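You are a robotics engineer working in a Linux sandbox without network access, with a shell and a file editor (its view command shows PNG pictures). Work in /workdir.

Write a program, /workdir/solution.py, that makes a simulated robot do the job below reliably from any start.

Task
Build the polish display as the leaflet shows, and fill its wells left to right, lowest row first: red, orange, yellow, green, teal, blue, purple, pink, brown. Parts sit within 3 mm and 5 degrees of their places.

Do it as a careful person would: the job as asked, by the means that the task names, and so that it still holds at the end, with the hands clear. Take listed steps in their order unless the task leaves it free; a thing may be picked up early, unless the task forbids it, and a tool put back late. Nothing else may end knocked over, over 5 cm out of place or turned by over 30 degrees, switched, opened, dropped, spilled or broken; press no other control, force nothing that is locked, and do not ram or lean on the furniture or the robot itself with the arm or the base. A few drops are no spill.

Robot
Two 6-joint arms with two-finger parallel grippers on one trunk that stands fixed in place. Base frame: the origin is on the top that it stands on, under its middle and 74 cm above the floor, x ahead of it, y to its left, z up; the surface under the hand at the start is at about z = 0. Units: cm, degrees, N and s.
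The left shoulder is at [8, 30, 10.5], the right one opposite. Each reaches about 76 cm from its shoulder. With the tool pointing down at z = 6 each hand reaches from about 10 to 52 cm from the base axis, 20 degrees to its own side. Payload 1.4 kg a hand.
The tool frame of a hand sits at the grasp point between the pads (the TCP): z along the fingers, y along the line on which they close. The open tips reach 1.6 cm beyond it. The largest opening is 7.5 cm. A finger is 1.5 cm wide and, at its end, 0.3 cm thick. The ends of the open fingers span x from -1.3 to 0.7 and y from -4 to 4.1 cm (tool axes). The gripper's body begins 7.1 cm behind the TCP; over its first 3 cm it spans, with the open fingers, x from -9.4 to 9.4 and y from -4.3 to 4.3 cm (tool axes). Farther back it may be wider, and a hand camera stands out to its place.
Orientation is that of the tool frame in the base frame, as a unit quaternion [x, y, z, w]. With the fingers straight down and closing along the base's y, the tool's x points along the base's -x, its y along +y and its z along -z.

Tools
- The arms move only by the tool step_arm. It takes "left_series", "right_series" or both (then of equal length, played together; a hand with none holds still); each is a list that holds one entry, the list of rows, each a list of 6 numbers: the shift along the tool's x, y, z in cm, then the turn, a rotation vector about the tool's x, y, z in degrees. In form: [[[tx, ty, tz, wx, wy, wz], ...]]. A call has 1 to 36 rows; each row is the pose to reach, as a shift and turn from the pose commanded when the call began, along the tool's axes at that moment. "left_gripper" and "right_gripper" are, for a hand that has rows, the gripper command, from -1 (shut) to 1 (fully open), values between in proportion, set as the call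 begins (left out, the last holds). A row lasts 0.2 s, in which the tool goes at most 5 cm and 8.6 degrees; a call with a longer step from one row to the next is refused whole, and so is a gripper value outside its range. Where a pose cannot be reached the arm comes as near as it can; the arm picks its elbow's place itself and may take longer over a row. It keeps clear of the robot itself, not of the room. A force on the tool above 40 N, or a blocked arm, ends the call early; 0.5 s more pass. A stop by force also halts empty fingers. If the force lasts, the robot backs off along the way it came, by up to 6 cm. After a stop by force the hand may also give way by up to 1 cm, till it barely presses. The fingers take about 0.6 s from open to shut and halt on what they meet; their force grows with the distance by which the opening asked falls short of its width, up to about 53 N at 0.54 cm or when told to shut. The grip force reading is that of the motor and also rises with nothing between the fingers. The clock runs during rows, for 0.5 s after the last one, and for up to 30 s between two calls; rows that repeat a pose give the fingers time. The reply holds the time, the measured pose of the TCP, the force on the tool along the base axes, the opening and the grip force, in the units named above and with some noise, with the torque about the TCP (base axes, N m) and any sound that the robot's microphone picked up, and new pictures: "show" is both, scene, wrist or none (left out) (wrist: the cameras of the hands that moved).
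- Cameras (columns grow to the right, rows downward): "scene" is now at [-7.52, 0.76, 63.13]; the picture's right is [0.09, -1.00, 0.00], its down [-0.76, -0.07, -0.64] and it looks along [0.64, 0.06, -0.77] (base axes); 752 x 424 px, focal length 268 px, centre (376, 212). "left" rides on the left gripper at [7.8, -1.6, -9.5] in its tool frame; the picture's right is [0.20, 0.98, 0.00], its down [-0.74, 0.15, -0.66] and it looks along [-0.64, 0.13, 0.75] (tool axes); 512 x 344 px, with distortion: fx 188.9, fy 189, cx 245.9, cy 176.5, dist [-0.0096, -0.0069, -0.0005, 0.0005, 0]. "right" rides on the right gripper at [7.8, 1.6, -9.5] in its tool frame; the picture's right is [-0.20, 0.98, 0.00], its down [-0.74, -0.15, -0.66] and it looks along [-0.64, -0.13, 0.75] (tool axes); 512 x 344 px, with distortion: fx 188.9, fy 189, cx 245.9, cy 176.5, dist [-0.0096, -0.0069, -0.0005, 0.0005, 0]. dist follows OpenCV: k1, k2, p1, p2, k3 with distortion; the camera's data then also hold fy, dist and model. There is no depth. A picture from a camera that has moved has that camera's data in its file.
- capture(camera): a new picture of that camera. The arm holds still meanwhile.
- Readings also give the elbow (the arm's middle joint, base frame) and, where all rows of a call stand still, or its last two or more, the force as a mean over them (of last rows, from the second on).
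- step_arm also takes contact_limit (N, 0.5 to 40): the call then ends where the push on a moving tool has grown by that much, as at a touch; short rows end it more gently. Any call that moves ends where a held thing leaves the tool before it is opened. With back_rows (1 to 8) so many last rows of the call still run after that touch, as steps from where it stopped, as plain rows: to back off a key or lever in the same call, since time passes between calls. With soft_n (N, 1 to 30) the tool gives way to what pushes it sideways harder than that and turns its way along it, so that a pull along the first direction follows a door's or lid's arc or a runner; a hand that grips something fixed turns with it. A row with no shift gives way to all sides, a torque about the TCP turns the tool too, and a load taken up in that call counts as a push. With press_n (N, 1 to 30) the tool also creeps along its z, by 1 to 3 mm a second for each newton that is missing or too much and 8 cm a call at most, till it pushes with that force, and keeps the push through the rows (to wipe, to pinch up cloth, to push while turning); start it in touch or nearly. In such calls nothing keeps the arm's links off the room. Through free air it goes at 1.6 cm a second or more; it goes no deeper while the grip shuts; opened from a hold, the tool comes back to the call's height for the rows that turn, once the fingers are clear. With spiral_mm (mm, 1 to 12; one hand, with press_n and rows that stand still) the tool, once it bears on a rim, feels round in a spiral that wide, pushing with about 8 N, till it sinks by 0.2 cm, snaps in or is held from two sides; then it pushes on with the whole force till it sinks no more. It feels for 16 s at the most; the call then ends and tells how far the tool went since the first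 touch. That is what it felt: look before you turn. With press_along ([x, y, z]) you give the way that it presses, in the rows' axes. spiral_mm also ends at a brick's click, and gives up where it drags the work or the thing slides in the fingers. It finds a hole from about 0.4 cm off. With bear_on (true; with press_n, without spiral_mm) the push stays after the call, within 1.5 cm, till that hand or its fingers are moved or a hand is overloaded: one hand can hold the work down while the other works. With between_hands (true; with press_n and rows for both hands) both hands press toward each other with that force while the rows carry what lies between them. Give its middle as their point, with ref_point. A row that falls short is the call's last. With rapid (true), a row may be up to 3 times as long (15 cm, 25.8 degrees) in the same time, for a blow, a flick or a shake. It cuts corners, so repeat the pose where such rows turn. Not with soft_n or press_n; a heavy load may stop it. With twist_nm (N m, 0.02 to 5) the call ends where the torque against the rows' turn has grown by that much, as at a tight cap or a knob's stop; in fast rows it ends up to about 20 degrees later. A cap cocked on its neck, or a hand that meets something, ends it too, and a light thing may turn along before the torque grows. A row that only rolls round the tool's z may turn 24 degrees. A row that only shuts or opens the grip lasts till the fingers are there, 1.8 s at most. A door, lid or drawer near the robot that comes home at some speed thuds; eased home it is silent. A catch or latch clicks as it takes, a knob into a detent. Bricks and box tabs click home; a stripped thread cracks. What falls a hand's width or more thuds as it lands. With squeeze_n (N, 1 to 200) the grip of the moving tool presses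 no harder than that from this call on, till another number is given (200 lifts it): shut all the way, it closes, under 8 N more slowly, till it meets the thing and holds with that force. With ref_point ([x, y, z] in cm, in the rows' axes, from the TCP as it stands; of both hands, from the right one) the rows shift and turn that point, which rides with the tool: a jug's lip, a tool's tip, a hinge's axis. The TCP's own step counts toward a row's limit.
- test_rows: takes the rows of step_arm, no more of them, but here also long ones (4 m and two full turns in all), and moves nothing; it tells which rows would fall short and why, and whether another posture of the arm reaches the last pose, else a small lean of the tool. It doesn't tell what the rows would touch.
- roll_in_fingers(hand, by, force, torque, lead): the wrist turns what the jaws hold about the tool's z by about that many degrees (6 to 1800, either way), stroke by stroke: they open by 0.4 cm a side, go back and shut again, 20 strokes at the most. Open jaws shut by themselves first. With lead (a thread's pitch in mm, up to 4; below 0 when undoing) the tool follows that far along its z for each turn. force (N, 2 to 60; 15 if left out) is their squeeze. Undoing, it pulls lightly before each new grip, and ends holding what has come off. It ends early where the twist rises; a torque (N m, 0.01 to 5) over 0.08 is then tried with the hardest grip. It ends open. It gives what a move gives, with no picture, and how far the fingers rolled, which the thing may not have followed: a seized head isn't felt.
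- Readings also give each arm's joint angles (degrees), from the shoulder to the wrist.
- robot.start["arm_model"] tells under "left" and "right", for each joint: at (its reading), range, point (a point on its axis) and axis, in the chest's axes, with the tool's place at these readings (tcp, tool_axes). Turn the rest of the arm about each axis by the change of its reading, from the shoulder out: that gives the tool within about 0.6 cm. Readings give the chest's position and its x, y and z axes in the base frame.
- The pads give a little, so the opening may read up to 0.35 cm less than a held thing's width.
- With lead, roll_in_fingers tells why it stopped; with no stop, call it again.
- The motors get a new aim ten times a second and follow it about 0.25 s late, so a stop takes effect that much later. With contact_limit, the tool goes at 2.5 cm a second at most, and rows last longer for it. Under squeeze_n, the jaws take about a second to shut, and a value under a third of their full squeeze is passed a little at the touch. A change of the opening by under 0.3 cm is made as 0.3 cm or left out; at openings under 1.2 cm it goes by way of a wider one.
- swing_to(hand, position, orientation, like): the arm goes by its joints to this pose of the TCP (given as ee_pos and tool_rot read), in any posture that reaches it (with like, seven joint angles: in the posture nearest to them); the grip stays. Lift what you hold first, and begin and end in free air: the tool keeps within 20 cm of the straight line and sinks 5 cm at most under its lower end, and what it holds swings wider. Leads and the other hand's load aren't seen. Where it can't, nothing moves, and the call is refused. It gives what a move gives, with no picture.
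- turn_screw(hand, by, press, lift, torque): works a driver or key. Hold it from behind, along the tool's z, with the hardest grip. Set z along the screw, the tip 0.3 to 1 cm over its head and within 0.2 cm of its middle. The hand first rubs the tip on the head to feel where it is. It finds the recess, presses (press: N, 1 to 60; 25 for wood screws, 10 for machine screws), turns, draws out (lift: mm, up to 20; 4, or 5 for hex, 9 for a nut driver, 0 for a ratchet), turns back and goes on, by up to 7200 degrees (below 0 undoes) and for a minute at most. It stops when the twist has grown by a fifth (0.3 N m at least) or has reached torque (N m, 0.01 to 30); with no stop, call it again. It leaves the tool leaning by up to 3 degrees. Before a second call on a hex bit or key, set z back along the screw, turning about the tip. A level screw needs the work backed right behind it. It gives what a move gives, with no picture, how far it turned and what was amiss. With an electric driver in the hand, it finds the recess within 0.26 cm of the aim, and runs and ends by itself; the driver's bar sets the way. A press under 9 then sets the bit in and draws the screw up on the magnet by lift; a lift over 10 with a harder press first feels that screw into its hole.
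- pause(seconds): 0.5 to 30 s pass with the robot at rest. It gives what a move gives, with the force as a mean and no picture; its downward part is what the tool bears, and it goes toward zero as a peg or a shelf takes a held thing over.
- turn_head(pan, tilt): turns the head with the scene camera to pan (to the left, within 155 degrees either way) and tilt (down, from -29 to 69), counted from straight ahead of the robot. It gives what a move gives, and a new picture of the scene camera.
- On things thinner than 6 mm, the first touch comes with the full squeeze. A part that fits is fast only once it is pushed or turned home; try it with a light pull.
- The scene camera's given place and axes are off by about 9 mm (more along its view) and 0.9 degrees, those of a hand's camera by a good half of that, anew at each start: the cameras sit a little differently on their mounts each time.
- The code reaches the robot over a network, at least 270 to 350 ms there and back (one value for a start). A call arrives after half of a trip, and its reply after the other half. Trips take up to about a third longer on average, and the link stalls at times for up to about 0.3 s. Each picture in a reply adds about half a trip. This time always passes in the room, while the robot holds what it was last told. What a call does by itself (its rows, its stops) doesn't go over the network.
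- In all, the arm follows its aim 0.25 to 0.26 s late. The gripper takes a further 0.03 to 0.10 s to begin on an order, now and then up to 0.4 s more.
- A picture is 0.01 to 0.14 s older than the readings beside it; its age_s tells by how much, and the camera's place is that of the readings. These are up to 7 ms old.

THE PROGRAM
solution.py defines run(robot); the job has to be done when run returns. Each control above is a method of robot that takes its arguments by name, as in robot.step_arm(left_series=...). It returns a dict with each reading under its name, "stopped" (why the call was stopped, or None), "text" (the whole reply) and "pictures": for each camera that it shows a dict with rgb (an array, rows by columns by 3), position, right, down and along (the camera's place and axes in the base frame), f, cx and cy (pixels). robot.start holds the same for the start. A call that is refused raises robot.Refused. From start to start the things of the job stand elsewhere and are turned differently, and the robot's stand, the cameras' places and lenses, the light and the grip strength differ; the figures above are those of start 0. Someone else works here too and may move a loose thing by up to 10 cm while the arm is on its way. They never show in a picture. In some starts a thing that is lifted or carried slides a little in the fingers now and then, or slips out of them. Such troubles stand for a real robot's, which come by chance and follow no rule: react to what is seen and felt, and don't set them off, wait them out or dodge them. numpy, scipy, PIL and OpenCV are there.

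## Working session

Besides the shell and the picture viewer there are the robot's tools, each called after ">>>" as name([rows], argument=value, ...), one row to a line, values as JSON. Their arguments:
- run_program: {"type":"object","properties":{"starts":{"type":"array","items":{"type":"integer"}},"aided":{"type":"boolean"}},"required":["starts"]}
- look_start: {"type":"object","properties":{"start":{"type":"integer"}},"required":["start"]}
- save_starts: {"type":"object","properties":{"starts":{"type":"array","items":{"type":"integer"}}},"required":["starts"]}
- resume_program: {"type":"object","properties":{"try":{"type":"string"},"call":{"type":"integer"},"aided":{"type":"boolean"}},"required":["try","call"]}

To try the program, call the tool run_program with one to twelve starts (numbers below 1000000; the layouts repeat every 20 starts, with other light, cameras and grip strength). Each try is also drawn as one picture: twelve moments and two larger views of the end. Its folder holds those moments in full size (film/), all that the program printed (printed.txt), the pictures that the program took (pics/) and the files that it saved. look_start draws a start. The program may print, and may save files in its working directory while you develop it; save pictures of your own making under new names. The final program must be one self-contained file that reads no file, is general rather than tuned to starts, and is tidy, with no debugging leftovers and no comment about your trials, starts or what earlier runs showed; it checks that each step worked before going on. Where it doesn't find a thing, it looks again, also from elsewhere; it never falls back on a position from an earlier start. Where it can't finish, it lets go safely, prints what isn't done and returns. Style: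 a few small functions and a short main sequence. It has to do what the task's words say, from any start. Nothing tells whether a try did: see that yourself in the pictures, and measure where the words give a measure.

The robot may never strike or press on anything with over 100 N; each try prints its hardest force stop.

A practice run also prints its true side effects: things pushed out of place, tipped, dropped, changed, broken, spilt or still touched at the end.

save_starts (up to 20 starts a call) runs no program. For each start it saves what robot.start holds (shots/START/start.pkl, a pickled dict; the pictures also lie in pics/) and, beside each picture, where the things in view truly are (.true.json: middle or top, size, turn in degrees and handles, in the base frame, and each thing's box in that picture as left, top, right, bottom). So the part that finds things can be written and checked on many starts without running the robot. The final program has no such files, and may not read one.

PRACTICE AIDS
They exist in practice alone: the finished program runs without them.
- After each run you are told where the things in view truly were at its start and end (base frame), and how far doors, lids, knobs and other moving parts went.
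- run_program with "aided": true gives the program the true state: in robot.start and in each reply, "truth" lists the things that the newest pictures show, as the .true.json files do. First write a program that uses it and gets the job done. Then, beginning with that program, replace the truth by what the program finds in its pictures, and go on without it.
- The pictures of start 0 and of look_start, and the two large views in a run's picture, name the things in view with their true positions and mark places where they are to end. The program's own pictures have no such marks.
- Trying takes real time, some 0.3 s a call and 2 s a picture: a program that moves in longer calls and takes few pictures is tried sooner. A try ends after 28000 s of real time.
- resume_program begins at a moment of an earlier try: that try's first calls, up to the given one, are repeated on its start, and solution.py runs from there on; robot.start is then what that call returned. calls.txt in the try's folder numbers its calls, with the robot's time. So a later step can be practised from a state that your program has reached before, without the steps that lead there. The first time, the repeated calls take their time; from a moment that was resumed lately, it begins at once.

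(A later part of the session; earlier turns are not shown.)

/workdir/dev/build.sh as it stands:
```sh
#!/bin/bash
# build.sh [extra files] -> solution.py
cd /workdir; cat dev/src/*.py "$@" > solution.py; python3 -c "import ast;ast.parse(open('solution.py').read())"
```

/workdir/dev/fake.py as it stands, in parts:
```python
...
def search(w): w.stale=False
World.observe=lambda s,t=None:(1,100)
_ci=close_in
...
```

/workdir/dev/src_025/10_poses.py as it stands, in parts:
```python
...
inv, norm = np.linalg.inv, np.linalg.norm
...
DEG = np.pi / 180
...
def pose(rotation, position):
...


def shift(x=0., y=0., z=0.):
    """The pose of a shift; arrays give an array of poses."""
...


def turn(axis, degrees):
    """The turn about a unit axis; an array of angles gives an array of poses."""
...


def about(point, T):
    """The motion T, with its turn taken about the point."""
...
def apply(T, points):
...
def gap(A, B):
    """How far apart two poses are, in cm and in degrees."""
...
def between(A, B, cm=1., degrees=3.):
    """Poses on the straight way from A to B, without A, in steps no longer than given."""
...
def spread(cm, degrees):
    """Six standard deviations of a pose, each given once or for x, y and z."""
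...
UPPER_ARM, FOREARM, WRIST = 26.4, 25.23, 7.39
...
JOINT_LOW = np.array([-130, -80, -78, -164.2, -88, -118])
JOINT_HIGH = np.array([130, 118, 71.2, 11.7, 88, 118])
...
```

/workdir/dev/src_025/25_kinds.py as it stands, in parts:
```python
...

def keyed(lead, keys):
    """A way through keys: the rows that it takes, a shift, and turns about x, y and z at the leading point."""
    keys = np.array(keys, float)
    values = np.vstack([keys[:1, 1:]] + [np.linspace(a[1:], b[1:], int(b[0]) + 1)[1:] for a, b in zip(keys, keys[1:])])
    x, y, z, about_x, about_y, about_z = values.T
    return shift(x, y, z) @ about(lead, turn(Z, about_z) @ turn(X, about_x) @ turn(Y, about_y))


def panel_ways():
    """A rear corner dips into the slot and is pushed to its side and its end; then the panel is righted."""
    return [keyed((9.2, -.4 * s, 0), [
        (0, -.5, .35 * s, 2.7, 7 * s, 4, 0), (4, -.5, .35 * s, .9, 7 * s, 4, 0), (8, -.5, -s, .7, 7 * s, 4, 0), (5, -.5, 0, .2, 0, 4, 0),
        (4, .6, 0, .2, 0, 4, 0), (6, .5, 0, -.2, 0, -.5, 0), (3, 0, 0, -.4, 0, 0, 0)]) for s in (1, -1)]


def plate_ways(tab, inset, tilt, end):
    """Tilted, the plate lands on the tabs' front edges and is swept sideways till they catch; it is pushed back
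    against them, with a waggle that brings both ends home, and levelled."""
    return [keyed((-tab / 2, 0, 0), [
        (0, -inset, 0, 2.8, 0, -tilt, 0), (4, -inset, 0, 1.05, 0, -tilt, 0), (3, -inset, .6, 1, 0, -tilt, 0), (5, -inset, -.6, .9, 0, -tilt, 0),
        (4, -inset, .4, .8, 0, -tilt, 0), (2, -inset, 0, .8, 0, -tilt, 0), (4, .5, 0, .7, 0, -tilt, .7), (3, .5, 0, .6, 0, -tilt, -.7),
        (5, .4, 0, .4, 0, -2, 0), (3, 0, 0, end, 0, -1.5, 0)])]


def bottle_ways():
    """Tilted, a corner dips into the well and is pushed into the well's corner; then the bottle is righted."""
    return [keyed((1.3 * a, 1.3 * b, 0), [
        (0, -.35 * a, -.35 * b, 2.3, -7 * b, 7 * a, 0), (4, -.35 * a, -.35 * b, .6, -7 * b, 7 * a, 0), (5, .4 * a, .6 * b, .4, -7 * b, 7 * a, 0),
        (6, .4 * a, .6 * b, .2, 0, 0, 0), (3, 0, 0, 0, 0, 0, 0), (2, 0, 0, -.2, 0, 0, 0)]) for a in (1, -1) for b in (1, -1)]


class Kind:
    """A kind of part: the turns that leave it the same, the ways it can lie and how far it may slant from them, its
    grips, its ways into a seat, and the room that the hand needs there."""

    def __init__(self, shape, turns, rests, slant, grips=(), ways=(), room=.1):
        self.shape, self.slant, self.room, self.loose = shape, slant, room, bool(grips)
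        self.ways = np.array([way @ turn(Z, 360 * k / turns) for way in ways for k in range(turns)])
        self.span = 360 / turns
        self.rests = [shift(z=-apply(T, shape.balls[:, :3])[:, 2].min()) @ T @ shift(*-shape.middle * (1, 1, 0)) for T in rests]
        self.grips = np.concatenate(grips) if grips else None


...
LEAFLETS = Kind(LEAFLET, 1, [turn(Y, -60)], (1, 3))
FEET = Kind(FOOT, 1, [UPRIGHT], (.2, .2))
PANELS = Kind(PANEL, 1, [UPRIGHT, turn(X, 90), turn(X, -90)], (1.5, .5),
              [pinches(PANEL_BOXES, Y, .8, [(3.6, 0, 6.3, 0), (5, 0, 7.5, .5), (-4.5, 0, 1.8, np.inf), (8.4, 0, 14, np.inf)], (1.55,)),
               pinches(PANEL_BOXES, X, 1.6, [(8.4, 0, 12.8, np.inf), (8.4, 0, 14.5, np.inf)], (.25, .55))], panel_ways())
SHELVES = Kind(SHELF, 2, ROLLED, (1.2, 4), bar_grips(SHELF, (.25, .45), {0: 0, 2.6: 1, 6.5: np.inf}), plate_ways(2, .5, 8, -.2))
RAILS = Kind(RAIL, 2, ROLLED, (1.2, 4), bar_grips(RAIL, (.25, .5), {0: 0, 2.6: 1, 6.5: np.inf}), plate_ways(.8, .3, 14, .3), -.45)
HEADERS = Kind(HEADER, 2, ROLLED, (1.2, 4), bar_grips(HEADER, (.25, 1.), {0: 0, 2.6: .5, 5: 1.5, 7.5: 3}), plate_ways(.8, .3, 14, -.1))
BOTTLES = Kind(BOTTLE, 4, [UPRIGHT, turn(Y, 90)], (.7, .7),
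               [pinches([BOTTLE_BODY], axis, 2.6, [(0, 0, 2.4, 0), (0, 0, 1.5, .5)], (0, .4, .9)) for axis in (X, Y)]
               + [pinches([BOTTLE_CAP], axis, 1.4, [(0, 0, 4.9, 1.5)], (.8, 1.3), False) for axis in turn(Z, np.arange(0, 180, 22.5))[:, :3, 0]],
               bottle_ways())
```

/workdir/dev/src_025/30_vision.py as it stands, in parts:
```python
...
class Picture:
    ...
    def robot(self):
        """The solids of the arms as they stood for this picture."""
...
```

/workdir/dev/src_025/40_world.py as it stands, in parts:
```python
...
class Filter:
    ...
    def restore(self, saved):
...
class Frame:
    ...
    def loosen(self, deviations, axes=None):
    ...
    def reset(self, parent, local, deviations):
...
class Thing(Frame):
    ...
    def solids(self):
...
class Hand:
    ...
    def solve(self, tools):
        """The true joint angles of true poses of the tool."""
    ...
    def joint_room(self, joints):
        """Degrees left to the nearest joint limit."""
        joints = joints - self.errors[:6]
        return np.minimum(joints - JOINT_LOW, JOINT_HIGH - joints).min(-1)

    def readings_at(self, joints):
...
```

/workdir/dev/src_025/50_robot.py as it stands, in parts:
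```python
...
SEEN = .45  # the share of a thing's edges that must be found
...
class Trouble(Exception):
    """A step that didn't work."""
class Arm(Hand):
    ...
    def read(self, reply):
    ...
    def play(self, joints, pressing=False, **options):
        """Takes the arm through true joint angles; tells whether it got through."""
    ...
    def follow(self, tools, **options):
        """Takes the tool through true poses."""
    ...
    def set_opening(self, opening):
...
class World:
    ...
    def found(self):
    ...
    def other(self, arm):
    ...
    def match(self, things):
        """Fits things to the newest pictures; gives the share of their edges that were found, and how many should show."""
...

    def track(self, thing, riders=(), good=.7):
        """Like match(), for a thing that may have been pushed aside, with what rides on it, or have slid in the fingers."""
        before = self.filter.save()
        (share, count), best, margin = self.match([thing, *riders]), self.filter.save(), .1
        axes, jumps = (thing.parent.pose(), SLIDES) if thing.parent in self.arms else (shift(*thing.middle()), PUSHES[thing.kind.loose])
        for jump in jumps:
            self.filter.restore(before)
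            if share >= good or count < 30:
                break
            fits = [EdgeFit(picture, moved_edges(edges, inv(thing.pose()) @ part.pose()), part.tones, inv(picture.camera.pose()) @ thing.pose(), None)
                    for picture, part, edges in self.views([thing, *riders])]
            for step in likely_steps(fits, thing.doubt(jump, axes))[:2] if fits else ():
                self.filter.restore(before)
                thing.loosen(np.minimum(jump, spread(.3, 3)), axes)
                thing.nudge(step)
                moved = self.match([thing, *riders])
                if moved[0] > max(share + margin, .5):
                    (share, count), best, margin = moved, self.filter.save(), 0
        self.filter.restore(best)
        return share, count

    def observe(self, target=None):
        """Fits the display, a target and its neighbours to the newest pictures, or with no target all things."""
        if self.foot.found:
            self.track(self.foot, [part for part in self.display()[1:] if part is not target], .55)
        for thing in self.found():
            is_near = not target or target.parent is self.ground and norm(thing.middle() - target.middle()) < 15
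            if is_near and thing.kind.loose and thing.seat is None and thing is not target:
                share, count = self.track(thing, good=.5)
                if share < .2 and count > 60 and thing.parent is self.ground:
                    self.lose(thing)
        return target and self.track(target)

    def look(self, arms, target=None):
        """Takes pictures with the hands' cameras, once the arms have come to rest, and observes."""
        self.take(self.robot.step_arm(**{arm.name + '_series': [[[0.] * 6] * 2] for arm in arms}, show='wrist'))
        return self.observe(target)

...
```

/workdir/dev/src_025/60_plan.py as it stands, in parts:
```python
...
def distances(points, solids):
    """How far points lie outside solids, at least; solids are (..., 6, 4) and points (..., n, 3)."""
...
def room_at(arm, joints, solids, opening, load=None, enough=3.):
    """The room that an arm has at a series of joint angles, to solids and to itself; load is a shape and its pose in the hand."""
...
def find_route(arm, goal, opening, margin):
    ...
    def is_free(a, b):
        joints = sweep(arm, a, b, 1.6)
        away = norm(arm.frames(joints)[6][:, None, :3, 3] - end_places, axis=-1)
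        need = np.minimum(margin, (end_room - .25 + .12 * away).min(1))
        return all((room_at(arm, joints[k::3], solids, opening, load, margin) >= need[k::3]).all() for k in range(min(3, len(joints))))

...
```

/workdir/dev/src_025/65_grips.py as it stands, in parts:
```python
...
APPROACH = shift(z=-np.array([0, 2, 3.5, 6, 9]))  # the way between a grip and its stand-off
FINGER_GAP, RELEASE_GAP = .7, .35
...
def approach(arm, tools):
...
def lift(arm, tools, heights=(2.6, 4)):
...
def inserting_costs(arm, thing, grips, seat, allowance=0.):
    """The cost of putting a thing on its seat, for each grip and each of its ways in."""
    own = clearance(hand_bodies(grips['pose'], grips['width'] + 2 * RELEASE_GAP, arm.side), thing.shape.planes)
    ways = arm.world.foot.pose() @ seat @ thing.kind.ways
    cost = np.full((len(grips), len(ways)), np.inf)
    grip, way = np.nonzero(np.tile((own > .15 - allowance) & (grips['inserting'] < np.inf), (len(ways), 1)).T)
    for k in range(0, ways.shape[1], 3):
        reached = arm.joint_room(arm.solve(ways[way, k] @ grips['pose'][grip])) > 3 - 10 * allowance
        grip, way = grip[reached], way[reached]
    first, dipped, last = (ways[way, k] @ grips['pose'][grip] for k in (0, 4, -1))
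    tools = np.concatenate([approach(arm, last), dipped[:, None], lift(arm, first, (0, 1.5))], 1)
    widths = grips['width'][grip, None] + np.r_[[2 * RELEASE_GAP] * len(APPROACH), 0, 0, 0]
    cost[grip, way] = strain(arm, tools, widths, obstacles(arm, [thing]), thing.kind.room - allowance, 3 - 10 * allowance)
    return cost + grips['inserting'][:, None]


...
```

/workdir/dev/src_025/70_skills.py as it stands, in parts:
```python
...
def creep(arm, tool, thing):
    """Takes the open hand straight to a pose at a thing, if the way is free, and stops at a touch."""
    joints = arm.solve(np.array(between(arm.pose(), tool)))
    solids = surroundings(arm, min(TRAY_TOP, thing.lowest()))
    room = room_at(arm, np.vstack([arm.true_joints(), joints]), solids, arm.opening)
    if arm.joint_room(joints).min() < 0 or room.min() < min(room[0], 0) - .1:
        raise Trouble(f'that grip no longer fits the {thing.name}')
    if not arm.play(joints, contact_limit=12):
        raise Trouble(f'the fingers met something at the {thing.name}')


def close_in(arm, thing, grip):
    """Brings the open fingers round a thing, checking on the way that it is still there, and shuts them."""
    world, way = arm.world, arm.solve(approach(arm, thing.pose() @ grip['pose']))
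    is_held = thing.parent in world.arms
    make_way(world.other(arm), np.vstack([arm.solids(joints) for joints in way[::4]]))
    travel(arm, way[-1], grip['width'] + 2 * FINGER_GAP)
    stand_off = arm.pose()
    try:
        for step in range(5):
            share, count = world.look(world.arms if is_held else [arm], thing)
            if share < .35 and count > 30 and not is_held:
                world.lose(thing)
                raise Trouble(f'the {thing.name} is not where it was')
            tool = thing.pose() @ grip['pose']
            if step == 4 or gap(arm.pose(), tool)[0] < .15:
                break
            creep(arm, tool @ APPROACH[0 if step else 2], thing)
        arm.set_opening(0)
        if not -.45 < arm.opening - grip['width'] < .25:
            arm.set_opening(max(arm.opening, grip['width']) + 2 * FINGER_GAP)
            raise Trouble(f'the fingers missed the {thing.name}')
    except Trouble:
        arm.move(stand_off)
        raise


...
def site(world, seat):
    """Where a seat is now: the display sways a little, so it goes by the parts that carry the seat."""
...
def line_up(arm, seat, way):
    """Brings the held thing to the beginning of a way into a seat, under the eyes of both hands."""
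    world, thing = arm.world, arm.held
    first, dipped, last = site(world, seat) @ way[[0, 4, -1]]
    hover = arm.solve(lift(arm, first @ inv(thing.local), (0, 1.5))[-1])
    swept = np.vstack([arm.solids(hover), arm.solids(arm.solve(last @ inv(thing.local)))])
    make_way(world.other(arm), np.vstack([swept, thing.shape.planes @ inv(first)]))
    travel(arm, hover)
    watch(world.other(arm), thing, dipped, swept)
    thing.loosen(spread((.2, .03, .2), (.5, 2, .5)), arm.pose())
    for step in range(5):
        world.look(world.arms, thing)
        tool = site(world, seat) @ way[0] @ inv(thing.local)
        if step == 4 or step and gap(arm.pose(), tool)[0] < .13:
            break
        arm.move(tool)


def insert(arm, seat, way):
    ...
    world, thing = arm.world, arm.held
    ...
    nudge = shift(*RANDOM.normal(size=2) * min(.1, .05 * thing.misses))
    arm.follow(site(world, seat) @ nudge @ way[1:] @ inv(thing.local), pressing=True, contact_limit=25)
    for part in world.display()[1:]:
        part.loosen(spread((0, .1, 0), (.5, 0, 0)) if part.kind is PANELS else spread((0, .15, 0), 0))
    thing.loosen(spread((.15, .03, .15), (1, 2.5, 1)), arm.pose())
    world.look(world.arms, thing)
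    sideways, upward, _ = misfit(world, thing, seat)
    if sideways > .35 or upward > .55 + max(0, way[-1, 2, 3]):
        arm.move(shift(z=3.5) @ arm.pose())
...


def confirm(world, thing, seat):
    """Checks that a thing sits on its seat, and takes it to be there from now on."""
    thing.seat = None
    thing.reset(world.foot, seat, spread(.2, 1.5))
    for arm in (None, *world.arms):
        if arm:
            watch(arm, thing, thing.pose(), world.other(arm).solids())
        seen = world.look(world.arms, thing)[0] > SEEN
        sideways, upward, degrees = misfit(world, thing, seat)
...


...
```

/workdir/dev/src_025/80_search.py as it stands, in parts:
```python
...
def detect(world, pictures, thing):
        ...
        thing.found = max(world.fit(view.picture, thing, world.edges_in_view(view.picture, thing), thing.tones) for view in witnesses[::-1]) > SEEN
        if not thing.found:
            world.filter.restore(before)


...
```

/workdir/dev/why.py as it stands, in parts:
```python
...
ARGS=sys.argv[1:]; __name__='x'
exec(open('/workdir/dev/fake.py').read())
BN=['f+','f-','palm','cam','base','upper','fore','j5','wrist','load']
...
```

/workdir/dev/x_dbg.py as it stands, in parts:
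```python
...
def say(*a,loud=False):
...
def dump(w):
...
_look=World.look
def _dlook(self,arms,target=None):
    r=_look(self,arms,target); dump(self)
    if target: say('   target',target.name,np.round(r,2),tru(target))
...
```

View /workdir/pics/a.png

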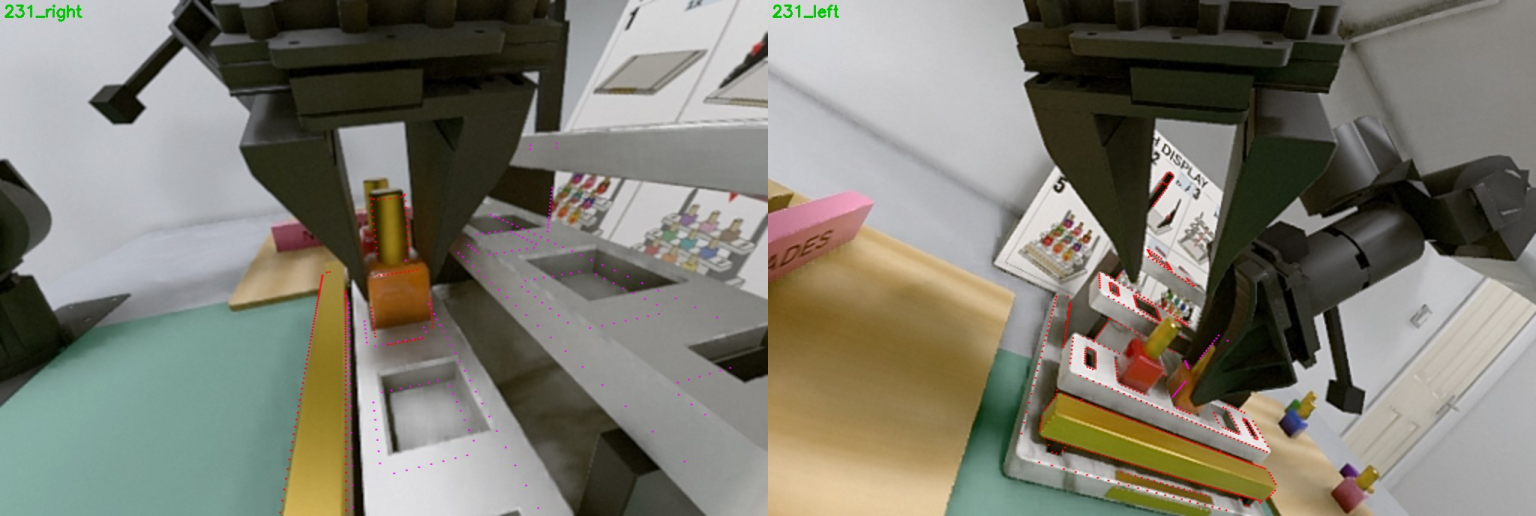

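```bash
cd /workdir && cat > dev/ed.py <<'EOF'
def sub(path, old, new):
    path=__import__('glob').glob('/workdir/dev/src/%s*'%path)[0] if '/' not in path else path
    s=open(path).read(); assert s.count(old)==1,(path,old,s.count(old)); open(path,'w').write(s.replace(old,new))
def block(path, first, upto, new):
    """replace from the text `first` up to (not including) the text `upto` (None = end)"""
    path=__import__('glob').glob('/workdir/dev/src/%s*'%path)[0] if '/' not in path else path
    s=open(path).read(); assert s.count(first)==1,(path,first,s.count(first)); a=s.index(first); b=s.index(upto,a+1) if upto else len(s)
    open(path,'w').write(s[:a]+new+s[b:])
EOF
python3 - <<'EOF'
exec(open('/workdir/dev/ed.py').read())
block('25','def keyed(','class Kind','''def keyed(lead, keys):
    """A way into a seat through keys: a shift, tilts about x and y at the leading point, and a turn about z."""
    x, y, z, about_x, about_y, about_z = np.transpose(keys)
    return shift(x, y, z) @ turn(Z, about_z) @ about(lead, turn(X, about_x) @ turn(Y, about_y))


def panel_ways():
    """A rear corner dips into the slot and is pushed to its side and its end; then the panel is righted."""
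    return [keyed((9.2, -.4 * s, 0), [
        (-.5, .35 * s, 2.7, 7 * s, 4, 0), (-.5, .35 * s, .9, 7 * s, 4, 0), (-.5, -s, .7, 7 * s, 4, 0), (-.5, 0, .2, 0, 4, 0),
        (.6, 0, .2, 0, 4, 0), (.5, 0, -.2, 0, -.5, 0), (0, 0, -.4, 0, 0, 0)]) for s in (1, -1)]


def plate_ways(tab, inset, tilt, end):
    """Tilted, the plate lands on the tabs' front edges and is swept sideways till they catch; it is pushed back
    against them, with a waggle that brings both ends home, and levelled."""
    return [keyed((-tab / 2, 0, 0), [
        (-inset, 0, 2.8, 0, -tilt, 0), (-inset, 0, 1.05, 0, -tilt, 0), (-inset, .6, 1, 0, -tilt, 0), (-inset, -.6, .9, 0, -tilt, 0),
        (-inset, .4, .8, 0, -tilt, 0), (-inset, 0, .8, 0, -tilt, 0), (.5, 0, .7, 0, -tilt, .7), (.5, 0, .6, 0, -tilt, -.7),
        (.4, 0, .4, 0, -2, 0), (0, 0, end, 0, -1.5, 0)])]


def bottle_ways():
    """Tilted, a corner dips into the well and is pushed into the well's corner; then the bottle is righted and
    turned to and fro till it sinks."""
    return [keyed((1.3 * a, 1.3 * b, 0), [
        (-.35 * a, -.35 * b, 2.3, -7 * b, 7 * a, 0), (-.35 * a, -.35 * b, .6, -7 * b, 7 * a, 0), (.4 * a, .6 * b, .4, -7 * b, 7 * a, 0),
        (.4 * a, .6 * b, .2, 0, 0, 0), (0, 0, 0, 0, 0, 0), (0, 0, -.1, 0, 0, 6), (0, 0, -.2, 0, 0, -6), (0, 0, -.2, 0, 0, 0)])
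        for a in (1, -1) for b in (1, -1)]


''')
sub('25',"        self.span = 360 / turns\n","        self.span = 360 / turns\n        # The keys that the part truly reaches; at the others it is stopped short.\n        self.stops = [k for k, key in enumerate(ways[0]) if k == 1 or not key[:2, 3].any()] if ways else []\n")
block('65',"    for k in range(0, ways.shape[1], 3):","    cost[grip, way] = strain",'''    for k in range(ways.shape[1]):
        reached = arm.joint_room(arm.solve(ways[way, k] @ grips['pose'][grip])) > 3 - 10 * allowance
        grip, way = grip[reached], way[reached]
    keys = ways[way] @ grips['pose'][grip, None]
    tools = np.concatenate([approach(arm, keys[:, -1]), keys[:, thing.kind.stops], lift(arm, keys[:, 0], (0, 1.5))], 1)
    widths = grips['width'][grip, None] + 2 * RELEASE_GAP * (np.arange(tools.shape[1]) < len(APPROACH))
''')
sub('70',"site(world, seat) @ way[[0, 4, -1]]","site(world, seat) @ way[[0, 1, -1]]")
sub('70',"    arm.follow(site(world, seat) @ nudge @ way[1:] @ inv(thing.local), pressing=True, contact_limit=25)\n",
"    keys = site(world, seat) @ nudge @ way @ inv(thing.local)\n    arm.follow([T for pair in zip(keys, keys[1:]) for T in between(*pair, .25, 1.5)], pressing=True, contact_limit=25)\n")
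sub('70',"    thing.loosen(spread((.15, .03, .15), (1, 2.5, 1)), arm.pose())\n","    thing.loosen(spread((.15, .03, .15), (1.5, 2.5, 1.5)), arm.pose())\n")
sub('70',"if sideways > .35 or upward","if sideways > .8 or upward")
sub('70',"    thing.seat = None\n    thing.reset(world.foot, seat, spread(.2, 1.5))\n","    thing.seat = None\n    thing.reset(world.foot, inv(world.foot.pose()) @ site(world, seat), spread(.06, .4))\n")
sub('70',"seen = world.look(world.arms, thing)[0] > SEEN","seen = world.look(world.arms, thing, good=.9)[0] > SEEN")
sub('70',"    if not arm.play(joints, contact_limit=12):\n        raise Trouble(f'the fingers met something at the {thing.name}')\n","    arm.play(joints, contact_limit=12)\n")
sub('70',"        arm.set_opening(0)\n","        if gap(arm.pose(), tool)[0] > .5:\n            raise Trouble(f'the fingers met something at the {thing.name}')\n        arm.set_opening(0)\n")
sub('50',"def observe(self, target=None):","def observe(self, target=None, good=.7):")
sub('50',"return target and self.track(target)","return target and self.track(target, good=good)")
sub('50',"def look(self, arms, target=None):","def look(self, arms, target=None, good=.7):")
sub('50',"return self.observe(target)","return self.observe(target, good)")
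sub('50',"(share, count), best, margin = self.match([thing, *riders]), self.filter.save(), .1\n","(share, count), best = self.match([thing, *riders]), self.filter.save()\n        needed = max(share + .1, .4 + .6 * share, .5)\n")
sub('50','''                if moved[0] > max(share + margin, .5):
                    (share, count), best, margin = moved, self.filter.save(), 0
''','''                if moved[0] > needed and not self.clashes(thing):
                    (share, count), best, needed = moved, self.filter.save(), moved[0]
''')
sub('50',"    def track(self,",'''    def clashes(self, thing):
        """Whether a thing is taken to be where another of its kind is."""
        points = apply(thing.pose(), thing.shape.balls[:, :3])
        alike = [other for other in self.found() if other.kind is thing.kind and other is not thing]
        return any((distances(points, other.solids()).min(0) < .3).mean() > .2 for other in alike)

    def track(self,''')
sub('80',"        if not thing.found:\n            world.filter.restore(before)","        if not thing.found or world.clashes(thing):\n            world.filter.restore(before)")
sub('40','''        """Degrees left to the nearest joint limit."""
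        joints = joints - self.errors[:6]
        return np.minimum(joints - JOINT_LOW, JOINT_HIGH - joints).min(-1)
''','''        """Degrees left to the nearest joint limit, or to where the wrist comes over the shoulder and the arm would flip."""
        joints = joints - self.errors[:6]
        upper, fore, hand = np.moveaxis(np.cumsum(joints[..., 1:4], -1), -1, 0) * DEG
        out = UPPER_ARM * np.sin(upper) + FOREARM * np.cos(fore) - WRIST * np.sin(hand)
        return np.minimum(np.minimum(joints - JOINT_LOW, JOINT_HIGH - joints).min(-1), 3 * (out - 4))
''')
sub('60',"        return all((room_at(","        return arm.joint_room(joints).min() >= min(0, arm.joint_room(start)) and all(\n            (room_at(")
sub('/workdir/dev/x_dbg.py',"def _dlook(self,arms,target=None):\n    r=_look(self,arms,target)","def _dlook(self,arms,target=None,good=.7):\n    r=_look(self,arms,target,good)")
sub('/workdir/dev/fake.py',"lambda s,t=None:(1,100)","lambda s,t=None,g=0:(1,100)")
EOF
cat >> dev/x_dbg.py <<'EOF'
# ---- event script for offline replay of the estimator
import io
EV=[]; DEPTH=[0]
KINDS=dict(LEAFLETS=LEAFLETS,FEET=FEET,PANELS=PANELS,SHELVES=SHELVES,RAILS=RAILS,HEADERS=HEADERS,BOTTLES=BOTTLES)
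def objs(w): return [w,w.ground,w.neck,w.head,w.filter,w.robot]+[x for a in w.arms for x in (a,a.stand,a.mount,a.camera)]+w.things
def enc(x):
    w=W[0]
    for i,o in enumerate(objs(w)):
        if o is x: return ('@obj',i)
    for n,k in KINDS.items():
        if x is k: return ('@kind',n)
        if x is k.shape: return ('@shape',n)
    if isinstance(x,Picture): return None
    if isinstance(x,dict): return {a:enc(b) for a,b in x.items() if a not in ('pictures','blocks')}
    if isinstance(x,(list,tuple)): return type(x)(enc(b) for b in x)
    return x.copy() if isinstance(x,(np.ndarray,np.void)) else x
def snapshot(): w=W[0]; EV.append(('snap',w.robot.n,[enc(vars(o)) if o is not w.robot else None for o in objs(w)]))
def spy(cls,name):
    f=getattr(cls,name)
    def g(self,*a,**k):
        if not DEPTH[0] and W[0] and W[0].things and not W[0].surveying:
            EV.append((name,W[0].robot.n,enc(self),() if name=='take' else enc(a),enc(k),[t.seat for t in W[0].things]))
        DEPTH[0]+=1
        try: return f(self,*a,**k)
        finally: DEPTH[0]-=1
    setattr(cls,name,g)
for c,names in ((World,'take observe lose'),(Arm,'hold release shake'),(Frame,'loosen reset attach')):
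    for n in names.split(): spy(c,n)
_search=search
def search(world):
    say('search'); DEPTH[0]+=1
    try: _search(world)
    finally: DEPTH[0]-=1; snapshot()
def save(): pickle.dump(W[0].robot.log,open('rec.pkl','wb')); pickle.dump(EV,open('events.pkl','wb'))
EOF
timeout 300 python3 dev/fake.py 3 && dev/build.sh dev/x_dbg.py
```

```text
3 20s 396 calls 194 pics sid:L0.8/45@0 sid:L0.8/45@0 she:R4.2/30@1 she:L4.2/15@0 she:L4.2/30@1 rai:L1.6/0@0 red:L2.6/30@1 ora:R2.6/30@0 yel:R2.6/30@0 gre:Rc1.4/30@-0>L2.6/75@0 tea:L2.6/45@0 blu:R2.6/45@0 pur:R2.6/90@0>L2.6/30@-1 pin:L2.6/45@1 bro:L2.6/45@0 hea:L1.6/15@0>R1.6/75@-6
```

>>> run_program(starts=[4,5,6,7,8,9], aided=true)

```text
start 4: the program ran to its end; ended at 1544 s after 487 calls; force stops 0; side effects: none; picture: runs/026_start4/film.png
truly, at the start (base frame, cm): marble display foot middle [37.6, 4.8, 0.9], turned -92.0 degrees; stepped side panel middle [34.1, 43.4, 11.0], turned -93.0 degrees; stepped side panel middle [33.8, 38.0, 11.0], turned -93.0 degrees; white display shelf middle [33.0, 22.8, 1.6], turned -3.0 degrees; square red gel bottle middle [37.3, -29.2, 4.0], turned -90.0 degrees; square orange gel bottle middle [32.1, -35.4, 4.0], turned -90.0 degrees; square yellow gel bottle middle [47.7, -29.2, 4.0], turned -90.0 degrees; white display shelf middle [37.3, -15.0, 1.6], turned 0.0 degrees; square green gel bottle middle [42.5, -35.4, 4.0], turned -90.0 degrees; square teal gel bottle middle [20.9, -20.8, 3.2], turned -167.0 degrees; square blue gel bottle middle [42.5, -29.2, 4.0], turned -90.0 degrees; white display shelf middle [37.3, -22.2, 1.6], turned 0.0 degrees; square purple gel bottle middle [55.6, -32.6, 1.3], turned -170.0 degrees; square pink gel bottle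 middle [32.1, -29.2, 4.0], turned -90.0 degrees; gold front rail middle [33.3, 28.4, 1.7], turned -3.0 degrees; pink header sign middle [33.5, 33.0, 2.6], turned -3.0 degrees
truly, at the end (base frame, cm): marble display foot middle [37.6, 4.8, 0.9], turned -92.0 degrees; stepped side panel middle [37.2, -4.0, 10.6], turned -92.0 degrees; stepped side panel middle [38.0, 13.5, 10.6], turned -92.0 degrees; white display shelf middle [42.7, 4.5, 11.8], turned -93.0 degrees; square red gel bottle middle [33.0, 10.2, 7.8], turned -2.0 degrees; square orange gel bottle middle [32.8, 4.9, 7.8], turned -2.0 degrees; square yellow gel bottle middle [32.5, -0.2, 7.8], turned -92.0 degrees; white display shelf middle [37.8, 4.7, 8.3], turned 88.0 degrees; square green gel bottle middle [38.0, 9.9, 11.3], turned -2.0 degrees; square teal gel bottle middle [37.8, 4.7, 11.3], turned -91.0 degrees; square blue gel bottle middle [37.5, -0.4, 11.3], turned -92.0 degrees; white display shelf middle [32.7, 4.9, 4.8], turned 87.0 degrees; square purple gel bottle middle [43.0, 9.7, 14.8], turned 88.0 degrees; square pink gel bottle middle [42.8, 4.5, 14.8], turned -2.0 degrees; square brown gel bottle middle [42.5, -0.7, 14.8], turned -92.0 degrees; gold front rail middle [29.2, 5.1, 3.5], turned -93.0 degrees
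[168] Trying again: the red bottle is not where it was.
[451] Trying again: the header did not go in.
[460] Trying again: the header did not go in.
[487] The display is built and filled.
[487] seated 16 misses 3 clock 1543.9 real 1178

start 5: the program did not end by itself; ended at 182 s after 34 calls; force stops 0; side effects: riser cheek1 is still touched; picture: runs/026_start5/film.png
truly, at the start (base frame, cm): marble display foot middle [35.3, 1.4, 0.9], turned -88.0 degrees; stepped side panel middle [35.7, 45.6, 11.0], turned -87.0 degrees; stepped side panel middle [35.9, 40.2, 11.0], turned -87.0 degrees; white display shelf middle [28.9, 25.6, 1.6], turned -178.0 degrees; square red gel bottle middle [36.9, -29.4, 4.0], turned -87.0 degrees; square orange gel bottle middle [32.0, -35.8, 4.0], turned -87.0 degrees; square yellow gel bottle middle [54.8, -29.5, 1.3], turned -97.0 degrees; white display shelf middle [36.3, -15.2, 1.6], turned 3.0 degrees; square green gel bottle middle [47.7, -42.7, 1.3], turned 178.0 degrees; square teal gel bottle middle [15.9, -20.3, 3.2], turned 164.0 degrees; square blue gel bottle middle [44.7, -29.9, 4.0], turned -103.0 degrees; white display shelf middle [36.6, -22.4, 1.6], turned 3.0 degrees; square purple gel bottle middle [37.2, -35.6, 4.0], turned -87.0 degrees; square pink gel bottle middle [31.7, -29.6, 4.0], turned -87.0 degrees; square brown gel bottle middle [17.9, -33.1, 3.2], turned -118.0 degrees; gold front rail middle [36.4, 30.6, 1.7], turned 3.0 degrees
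truly, at the end (base frame, cm): marble display foot middle [35.3, 1.4, 0.9], turned -88.0 degrees; stepped side panel middle [35.7, 45.6, 11.0], turned -87.0 degrees; stepped side panel middle [34.9, 11.1, 15.3], turned -88.0 degrees; white display shelf middle [28.9, 25.6, 1.6], turned -178.0 degrees; square red gel bottle middle [36.9, -29.4, 4.0], turned -87.0 degrees; square orange gel bottle middle [32.0, -35.8, 4.0], turned -87.0 degrees; square yellow gel bottle middle [54.8, -29.5, 1.3], turned -97.0 degrees; white display shelf middle [36.3, -15.2, 1.6], turned 3.0 degrees; square green gel bottle middle [47.7, -42.7, 1.3], turned 178.0 degrees; square teal gel bottle middle [15.9, -20.3, 3.2], turned 164.0 degrees; square blue gel bottle middle [44.7, -29.9, 4.0], turned -103.0 degrees; white display shelf middle [36.6, -22.4, 1.6], turned 3.0 degrees; square purple gel bottle middle [37.2, -35.6, 4.0], turned -87.0 degrees; square pink gel bottle middle [31.7, -29.6, 4.0], turned -87.0 degrees; square brown gel bottle middle [17.9, -33.1, 3.2], turned -118.0 degrees; gold front rail middle [36.4, 30.6, 1.7], turned 3.0 degrees

start 6: the program did not end by itself; ended at 115 s after 20 calls; force stops 0; side effects: none; picture: runs/026_start6/film.png
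truly, at the start (base frame, cm): marble display foot middle [31.2, 10.0, 0.9], turned -89.0 degrees; stepped side panel middle [27.3, 48.6, 11.0], turned -84.0 degrees; stepped side panel middle [27.9, 43.2, 11.0], turned -84.0 degrees; white display shelf middle [29.4, 28.1, 1.6], turned 6.0 degrees; square red gel bottle middle [30.5, -24.2, 4.0], turned -89.0 degrees; square orange gel bottle middle [25.4, -30.5, 4.0], turned -89.0 degrees; square yellow gel bottle middle [48.4, -17.7, 1.3], turned 39.0 degrees; white display shelf middle [29.0, -9.2, 1.6], turned -169.0 degrees; square green gel bottle middle [46.7, -33.5, 3.2], turned 37.0 degrees; square teal gel bottle middle [17.9, -16.8, 4.0], turned 8.0 degrees; square blue gel bottle middle [38.8, -30.1, 4.0], turned 58.0 degrees; white display shelf middle [30.4, -17.2, 1.6], turned 1.0 degrees; square purple gel bottle middle [30.6, -30.4, 4.0], turned -89.0 degrees; square pink gel bottle middle [25.3, -24.3, 4.0], turned -89.0 degrees; gold front rail middle [38.9, 34.5, 1.7], turned 0.0 degrees; pink header sign middle [28.4, 38.3, 2.6], turned 6.0 degrees
truly, at the end (base frame, cm): marble display foot middle [31.2, 10.0, 0.9], turned -89.0 degrees; stepped side panel middle [27.3, 48.6, 11.0], turned -84.0 degrees; stepped side panel middle [27.9, 43.2, 11.0], turned -84.0 degrees; white display shelf middle [29.4, 28.1, 1.6], turned 6.0 degrees; square red gel bottle middle [30.5, -24.2, 4.0], turned -89.0 degrees; square orange gel bottle middle [25.4, -30.5, 4.0], turned -89.0 degrees; square yellow gel bottle middle [48.4, -17.7, 1.3], turned 39.0 degrees; white display shelf middle [29.0, -9.2, 1.6], turned -169.0 degrees; square green gel bottle middle [46.7, -33.5, 3.2], turned 37.0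 degrees; square teal gel bottle middle [17.9, -16.8, 4.0], turned 8.0 degrees; square blue gel bottle middle [38.8, -30.1, 4.0], turned 58.0 degrees; white display shelf middle [30.4, -17.2, 1.6], turned 1.0 degrees; square purple gel bottle middle [30.6, -30.4, 4.0], turned -89.0 degrees; square pink gel bottle middle [25.3, -24.3, 4.0], turned -89.0 degrees; square brown gel bottle middle [13.4, -33.6, 3.2], turned -124.0 degrees; gold front rail middle [38.9, 34.5, 1.7], turned 0.0 degrees

start 7: the program ran to its end; ended at 1596 s after 522 calls; force stops 0; side effects: none; picture: runs/026_start7/film.png
truly, at the start (base frame, cm): marble display foot middle [35.5, 14.3, 0.9], turned -90.0 degrees; stepped side panel middle [34.0, 53.3, 11.0], turned -91.0 degrees; stepped side panel middle [33.9, 47.9, 11.0], turned -91.0 degrees; white display shelf middle [33.5, 32.7, 1.6], turned -1.0 degrees; square red gel bottle middle [37.3, -19.2, 4.0], turned -90.0 degrees; square orange gel bottle middle [32.1, -25.4, 4.0], turned -90.0 degrees; square yellow gel bottle middle [55.2, -28.9, 1.2], turned -89.0 degrees; white display shelf middle [36.3, -3.9, 1.6], turned -167.0 degrees; square green gel bottle middle [43.8, -26.9, 4.0], turned 70.0 degrees; square teal gel bottle middle [16.8, -14.2, 3.2], turned -61.0 degrees; square blue gel bottle middle [42.5, -19.2, 4.0], turned -90.0 degrees; white display shelf middle [37.3, -12.2, 1.6], turned 0.0 degrees; square purple gel bottle middle [37.3, -25.4, 4.0], turned -90.0 degrees; square pink gel bottle middle [32.1, -19.2, 4.0], turned -90.0 degrees; square brown gel bottle middle [9.2, -16.8, 3.2], turned 40.0 degrees; gold front rail middle [36.0, 37.6, 1.7], turned 175.0 degrees
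truly, at the end (base frame, cm): marble display foot middle [35.5, 14.3, 0.9], turned -90.0 degrees; stepped side panel middle [35.5, 5.5, 10.6], turned -90.0 degrees; stepped side panel middle [35.6, 23.1, 10.6], turned -90.0 degrees; white display shelf middle [40.6, 14.2, 11.8], turned -90.0 degrees; square red gel bottle middle [30.7, 19.5, 7.8], turned 0.0 degrees; square orange gel bottle middle [30.6, 14.3, 7.8], turned 0.0 degrees; square yellow gel bottle middle [30.5, 9.2, 7.8], turned -1.0 degrees; white display shelf middle [35.6, 14.3, 8.3], turned -90.0 degrees; square green gel bottle middle [35.6, 19.5, 11.3], turned 90.0 degrees; square teal gel bottle middle [35.7, 14.3, 11.3], turned 0.0 degrees; square blue gel bottle middle [35.6, 9.1, 11.3], turned -1.0 degrees; white display shelf middle [30.6, 14.3, 4.8], turned 89.0 degrees; square purple gel bottle middle [40.7, 19.4, 14.8], turned 0.0 degrees; square pink gel bottle middle [40.7, 14.2, 14.8], turned -1.0 degrees; square brown gel bottle middle [40.6, 9.0, 14.8], turned 179.0 degrees; gold front rail middle [27.1, 14.3, 3.5], turned 90.0 degrees
[507] Trying again: the header did not go in.
[522] The display is built and filled.
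[522] seated 16 misses 1 clock 1596.0 real 1200

start 8: the program ran to its end; ended at 1627 s after 514 calls; force stops 0; side effects: none; picture: runs/026_start8/film.png
truly, at the start (base frame, cm): marble display foot middle [32.5, 12.2, 0.9], turned -90.0 degrees; stepped side panel middle [29.9, 49.5, 11.0], turned -86.0 degrees; stepped side panel middle [30.3, 44.1, 11.0], turned -86.0 degrees; white display shelf middle [31.3, 28.9, 1.6], turned 4.0 degrees; square red gel bottle middle [50.5, -17.1, 1.3], turned -166.0 degrees; square orange gel bottle middle [36.1, -36.5, 1.3], turned 131.0 degrees; square yellow gel bottle middle [42.7, -24.2, 4.0], turned -90.0 degrees; white display shelf middle [34.6, -8.3, 1.6], turned -6.0 degrees; square green gel bottle middle [37.5, -30.4, 4.0], turned -90.0 degrees; square teal gel bottle middle [24.9, -40.1, 3.2], turned -55.0 degrees; square blue gel bottle middle [37.5, -24.2, 4.0], turned -90.0 degrees; white display shelf middle [32.3, -17.2, 1.6], turned 0.0 degrees; square purple gel bottle middle [50.8, -30.9, 1.3], turned 175.0 degrees; square pink gel bottle middle [29.9, -24.2, 4.0], turned -179.0 degrees; square brown gel bottle middle [12.7, -15.0, 3.2], turned 57.0 degrees; gold front rail middle [30.9, 34.5, 1.7], turned 4.0 degrees
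truly, at the end (base frame, cm): marble display foot middle [32.5, 12.2, 0.9], turned -90.0 degrees; stepped side panel middle [32.5, 3.4, 10.6], turned -90.0 degrees; stepped side panel middle [32.4, 21.0, 10.6], turned -90.0 degrees; white display shelf middle [37.6, 12.2, 11.8], turned -90.0 degrees; square red gel bottle middle [27.6, 17.4, 7.8], turned 90.0 degrees; square orange gel bottle middle [27.6, 12.2, 7.8], turned 90.0 degrees; square yellow gel bottle middle [27.6, 7.0, 7.8], turned 0.0 degrees; white display shelf middle [32.6, 12.2, 8.3], turned -90.0 degrees; square green gel bottle middle [32.6, 17.4, 11.3], turned 1.0 degrees; square teal gel bottle middle [32.6, 12.2, 11.3], turned 1.0 degrees; square blue gel bottle middle [32.6, 7.0, 11.3], turned 0.0 degrees; white display shelf middle [27.6, 12.2, 4.8], turned 90.0 degrees; square purple gel bottle middle [37.6, 17.4, 14.8], turned 90.0 degrees; square pink gel bottle middle [37.6, 12.2, 14.8], turned -89.0 degrees; square brown gel bottle middle [37.7, 7.0, 14.8], turned -180.0 degrees; gold front rail middle [24.1, 12.2, 3.5], turned -90.0 degrees
[104] Trying again: that grip no longer fits the shelf.
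[304] Trying again: that grip no longer fits the teal bottle.
[403] Trying again: the pink bottle is not where it was.
[514] The display is built and filled.
[514] seated 16 misses 3 clock 1626.3 real 1191

start 9: the program ran to its end; ended at 1574 s after 524 calls; force stops 0; side effects: none; picture: runs/026_start9/film.png
truly, at the start (base frame, cm): marble display foot middle [37.5, 15.7, 0.9], turned -90.0 degrees; stepped side panel middle [33.7, 53.1, 11.0], turned -86.0 degrees; stepped side panel middle [34.1, 47.7, 11.0], turned -86.0 degrees; white display shelf middle [35.2, 32.6, 1.6], turned 4.0 degrees; square red gel bottle middle [54.8, -11.4, 1.3], turned -75.0 degrees; square orange gel bottle middle [32.1, -25.4, 4.0], turned -90.0 degrees; square yellow gel bottle middle [48.9, -27.6, 4.0], turned 72.0 degrees; white display shelf middle [37.3, -5.0, 1.6], turned 0.0 degrees; square green gel bottle middle [42.5, -25.4, 4.0], turned -90.0 degrees; square teal gel bottle middle [12.9, -18.0, 3.2], turned 156.0 degrees; square blue gel bottle middle [42.5, -19.2, 4.0], turned -90.0 degrees; white display shelf middle [37.3, -12.2, 1.6], turned 0.0 degrees; square purple gel bottle middle [37.3, -25.4, 4.0], turned -90.0 degrees; square pink gel bottle middle [32.1, -19.2, 4.0], turned -90.0 degrees; square brown gel bottle middle [15.3, -11.3, 3.2], turned -85.0 degrees; gold front rail middle [34.8, 38.1, 1.7], turned 4.0 degrees
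truly, at the end (base frame, cm): marble display foot middle [37.5, 15.7, 0.9], turned -90.0 degrees; stepped side panel middle [37.4, 6.9, 10.6], turned -90.0 degrees; stepped side panel middle [37.6, 24.5, 10.6], turned -90.0 degrees; white display shelf middle [42.6, 15.7, 11.8], turned -90.0 degrees; square red gel bottle middle [32.7, 20.9, 7.8], turned -1.0 degrees; square orange gel bottle middle [32.6, 15.8, 7.8], turned 0.0 degrees; square yellow gel bottle middle [32.5, 10.5, 7.8], turned -179.0 degrees; white display shelf middle [37.6, 15.7, 8.3], turned -91.0 degrees; square green gel bottle middle [37.7, 20.9, 11.3], turned -90.0 degrees; square teal gel bottle middle [37.6, 15.7, 11.3], turned -90.0 degrees; square blue gel bottle middle [37.6, 10.5, 11.3], turned -90.0 degrees; white display shelf middle [32.6, 15.7, 4.8], turned 89.0 degrees; square purple gel bottle middle [42.7, 20.9, 14.8], turned 0.0 degrees; square pink gel bottle middle [42.7, 15.7, 14.8], turned -1.0 degrees; square brown gel bottle middle [42.6, 10.4, 14.8], turned 0.0 degrees; gold front rail middle [29.1, 15.8, 3.5], turned -90.0 degrees
[470] Trying again: the header did not go in.
[483] Trying again: the header did not go in.
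[492] Trying again: the header did not go in.
[505] Trying again: the header did not go in.
[524] The display is built and filled.
[524] seated 16 misses 4 clock 1574.3 real 1221
```

```bash
cd /workdir; for s in 5 6; do echo == $s; ls runs/026_start$s | grep -v "^d[0-9]"; cat runs/026_start$s/printed.txt | tail -5; tail -3 runs/026_start$s/log.txt | cut -c1-160; tail -2 runs/026_start$s/calls.txt; done; free -m; nproc; dmesg 2>/dev/null | tail -5; cat /sys/fs/cgroup/memory.events /sys/fs/cgroup/memory.max /sys/fs/cgroup/memory.peak 2>/dev/null; ls -la runs/026_start4/*.pkl
```

```text
== 5
calls.txt
film
film.png
log.txt
pics
printed.txt
solution.py
[30]    target side panel [ 0.65 95.  ] T[35.9, 40.2, 11.0] y-87 t0 d[-0.01  0.03 -0.06] t0
[31]   -> close_in w 0.74 err [ 0.06  0.05  0.11  0.15  0.47 -0.19] T[35.9, 40.3, 11.0] y-87 t1 d[-0.01 -0.07 -0.06] t0 9s
[32] insert left side panel
33 177.5 s step_arm
34 181.8 s step_arm
== 6
calls.txt
film
film.png
log.txt
pics
printed.txt
solution.py
[18]   see right shel 0.92 oran 0.56 yell 0.87 gree 0.81 teal 0.60 blue 0.59 purp 0.70 pink 0.65 brow 0.45 brow 0.64 brow 0.61 brow 0.61 brow 0.63
[18]   detect red bottle hint [ 30.53 -24.37   3.97]  2.7s
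[20]   see right shel 0.98 oran 0.67 yell 0.79 gree 0.97 blue 0.47 blue 0.48 blue 0.49 blue 0.59 blue 0.35 purp 0.88 pink 0.50 pink 0.62 pink 0.61 pink 0.55 pin
19 113.0 s step_arm
20 114.2 s step_arm
               total        used        free      shared  buff/cache   available
Mem:            3984         363        3621          13         228        3620
Swap:              0           0           0
2
-rw-r--r-- 1 agent agent    705511 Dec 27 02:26 runs/026_start4/events.pkl
-rw-r--r-- 1 agent agent 146286711 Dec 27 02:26 runs/026_start4/rec.pkl
```

```bash
cd /workdir && for r in 4 7 9; do echo == $r; grep -v "detect\|  see" runs/026_start$r/log.txt | awk '/close_in .* header/{p=1} p' | grep -v "   target" | cut -c1-170; done; grep -v "detect\|  see" runs/026_start8/log.txt | awk '/close_in .* header/{p=1} p' | grep -v "   target" | cut -c1-170
```

```text
== 4
[409] close_in left header 1.6/30@(-0.0,0.6,2.9)
[419]   -> close_in w 1.55 err [-0.01  0.01 -0.02 -0.2   0.2   0.18] - 9s
[420] hand_over left [-38. -34.  28. -40. -11. -46.]
[424] close_in right header 1.6/60@(0.0,-5.5,2.1)
[433]   -> close_in w 1.56 err [-0.03 -0.05 -0.03 -0.21 -0.13 -0.01] - 13s
[435] insert right header
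[450]   -> misfit [0.36 1.1  2.21] [ 0.18  0.46  0.76  1.85 -0.96 -0.75] - 0s
[451]   !! insert the header did not go in
[451] Trying again: the header did not go in.
[451] insert right header
[459]   -> misfit [1.62 1.62 3.78] [-0.93  1.09  1.17  2.5  -0.1   2.83] - 0s
[460]   !! insert the header did not go in
[460] Trying again: the header did not go in.
[460] hand_over right [ 27. -22.  33. -67.  60.  48.]
[462] close_in left header 1.6/60@(-0.0,0.5,2.1)
[469]   -> close_in w 1.56 err [ 0.06  0.03 -0.03 -0.13  0.08  0.12] - 11s
[471] insert left header
[481]   -> misfit [0.17 0.04 1.79] [ 0.13  0.27  0.02  0.16 -1.75  0.35] - 0s
[484]   -> misfit [0.08 0.12 0.25] [ 0.    0.08  0.08  0.16 -0.19 -0.05] - 0s
[484]   -> confirm OK 1s
[487] The display is built and filled.
[487] seated 16 misses 3 clock 1543.9 real 1178
== 7
[465] close_in left header 1.6/30@(0.0,-0.3,2.3)
[475]   -> close_in w 1.55 err [ 0.01 -0.06  0.04  0.16 -0.18  0.26] - 9s
[476] hand_over left [-57. -23.  16. -32. -14. -52.]
[480] close_in right header 1.6/60@(-0.0,6.1,2.4)
[488]   -> close_in w 1.55 err [-0.06 -0.04  0.06  0.45 -0.06 -0.02] - 12s
[490] insert right header
[506]   -> misfit [0.16 1.14 2.11] [  0.07   0.38   0.82  -2.    -2.62 179.73] - 0s
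[507]   !! insert the header did not go in
[507] Trying again: the header did not go in.
[507] insert right header
[517]   -> misfit [0.05 0.28 1.53] [  0.02   0.18   0.15  -2.27  -0.79 179.91] - 0s
[520]   -> misfit [0.06 0.1  0.14] [0.05 0.02 0.08 0.11 0.09 0.04] - 0s
[520]   -> confirm OK 1s
[522] The display is built and filled.
[522] seated 16 misses 1 clock 1596.0 real 1200
== 9
[431] close_in left header 1.6/30@(-0.0,0.3,2.3)
[439]   -> close_in w 1.57 err [-0.   -0.09 -0.1  -0.    0.13  0.1 ] - 7s
[440] hand_over left [-46. -17.  14. -17. -19. -31.]
[442] close_in right header 1.6/60@(0.0,-6.1,2.5)
[449]   -> close_in w 1.54 err [ 0.05 -0.03 -0.08 -0.14 -0.12 -0.17] - 10s
[451] insert right header
[469]   -> misfit [0.38 1.27 2.88] [-0.13  0.47  0.88  2.19 -1.37  1.27] - 0s
[470]   !! insert the header did not go in
[470] Trying again: the header did not go in.
[470] insert right header
[482]   -> misfit [0.55 0.62 4.49] [ 0.22  0.49  0.56 -0.13 -4.17 -1.65] - 0s
[483]   !! insert the header did not go in
[483] Trying again: the header did not go in.
[483] insert right header
[491]   -> misfit [1.13 1.06 3.99] [-0.59  0.48  0.64  2.3  -1.49  2.89] - 0s
[492]   !! insert the header did not go in
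[492] Trying again: the header did not go in.
[492] insert right header
[504]   -> misfit [0.86 0.69 2.85] [-0.45  0.13  0.4   1.55 -1.14  2.1 ] - 0s
[505]   !! insert the header did not go in
[505] Trying again: the header did not go in.
[505] insert right header
[519]   -> misfit [0.15 0.21 3.57] [ 0.08  0.21  0.1   0.31 -3.53 -0.44] - 0s
[522]   -> misfit [0.04 0.12 0.25] [ 0.03  0.06  0.06 -0.24 -0.03 -0.06] - 0s
[522]   -> confirm OK 1s
[524] The display is built and filled.
[524] seated 16 misses 4 clock 1574.3 real 1221
[463] close_in left header 1.6/15@(-0.0,0.3,3.1)
[475]   -> close_in w 1.55 err [ 0.06 -0.06  0.1  -0.17  0.03  0.06] - 10s
[476] hand_over left [-47.  -2.   2. -21. -34. -27.]
[480] close_in right header 1.6/75@(0.0,-6.3,2.1)
[489]   -> close_in w 1.55 err [-0.   -0.12  0.1   0.1  -0.05 -0.04] - 13s
[491] insert right header
[509]   -> misfit [0.32 0.26 1.52] [ 0.11  0.23  0.17 -0.54  0.91 -1.1 ] - 0s
[512]   -> misfit [0.08 0.06 0.19] [ 0.04  0.04  0.06  0.03 -0.12  0.14] - 0s
[512]   -> confirm OK 1s
[514] The display is built and filled.
[514] seated 16 misses 3 clock 1626.3 real 1191
```

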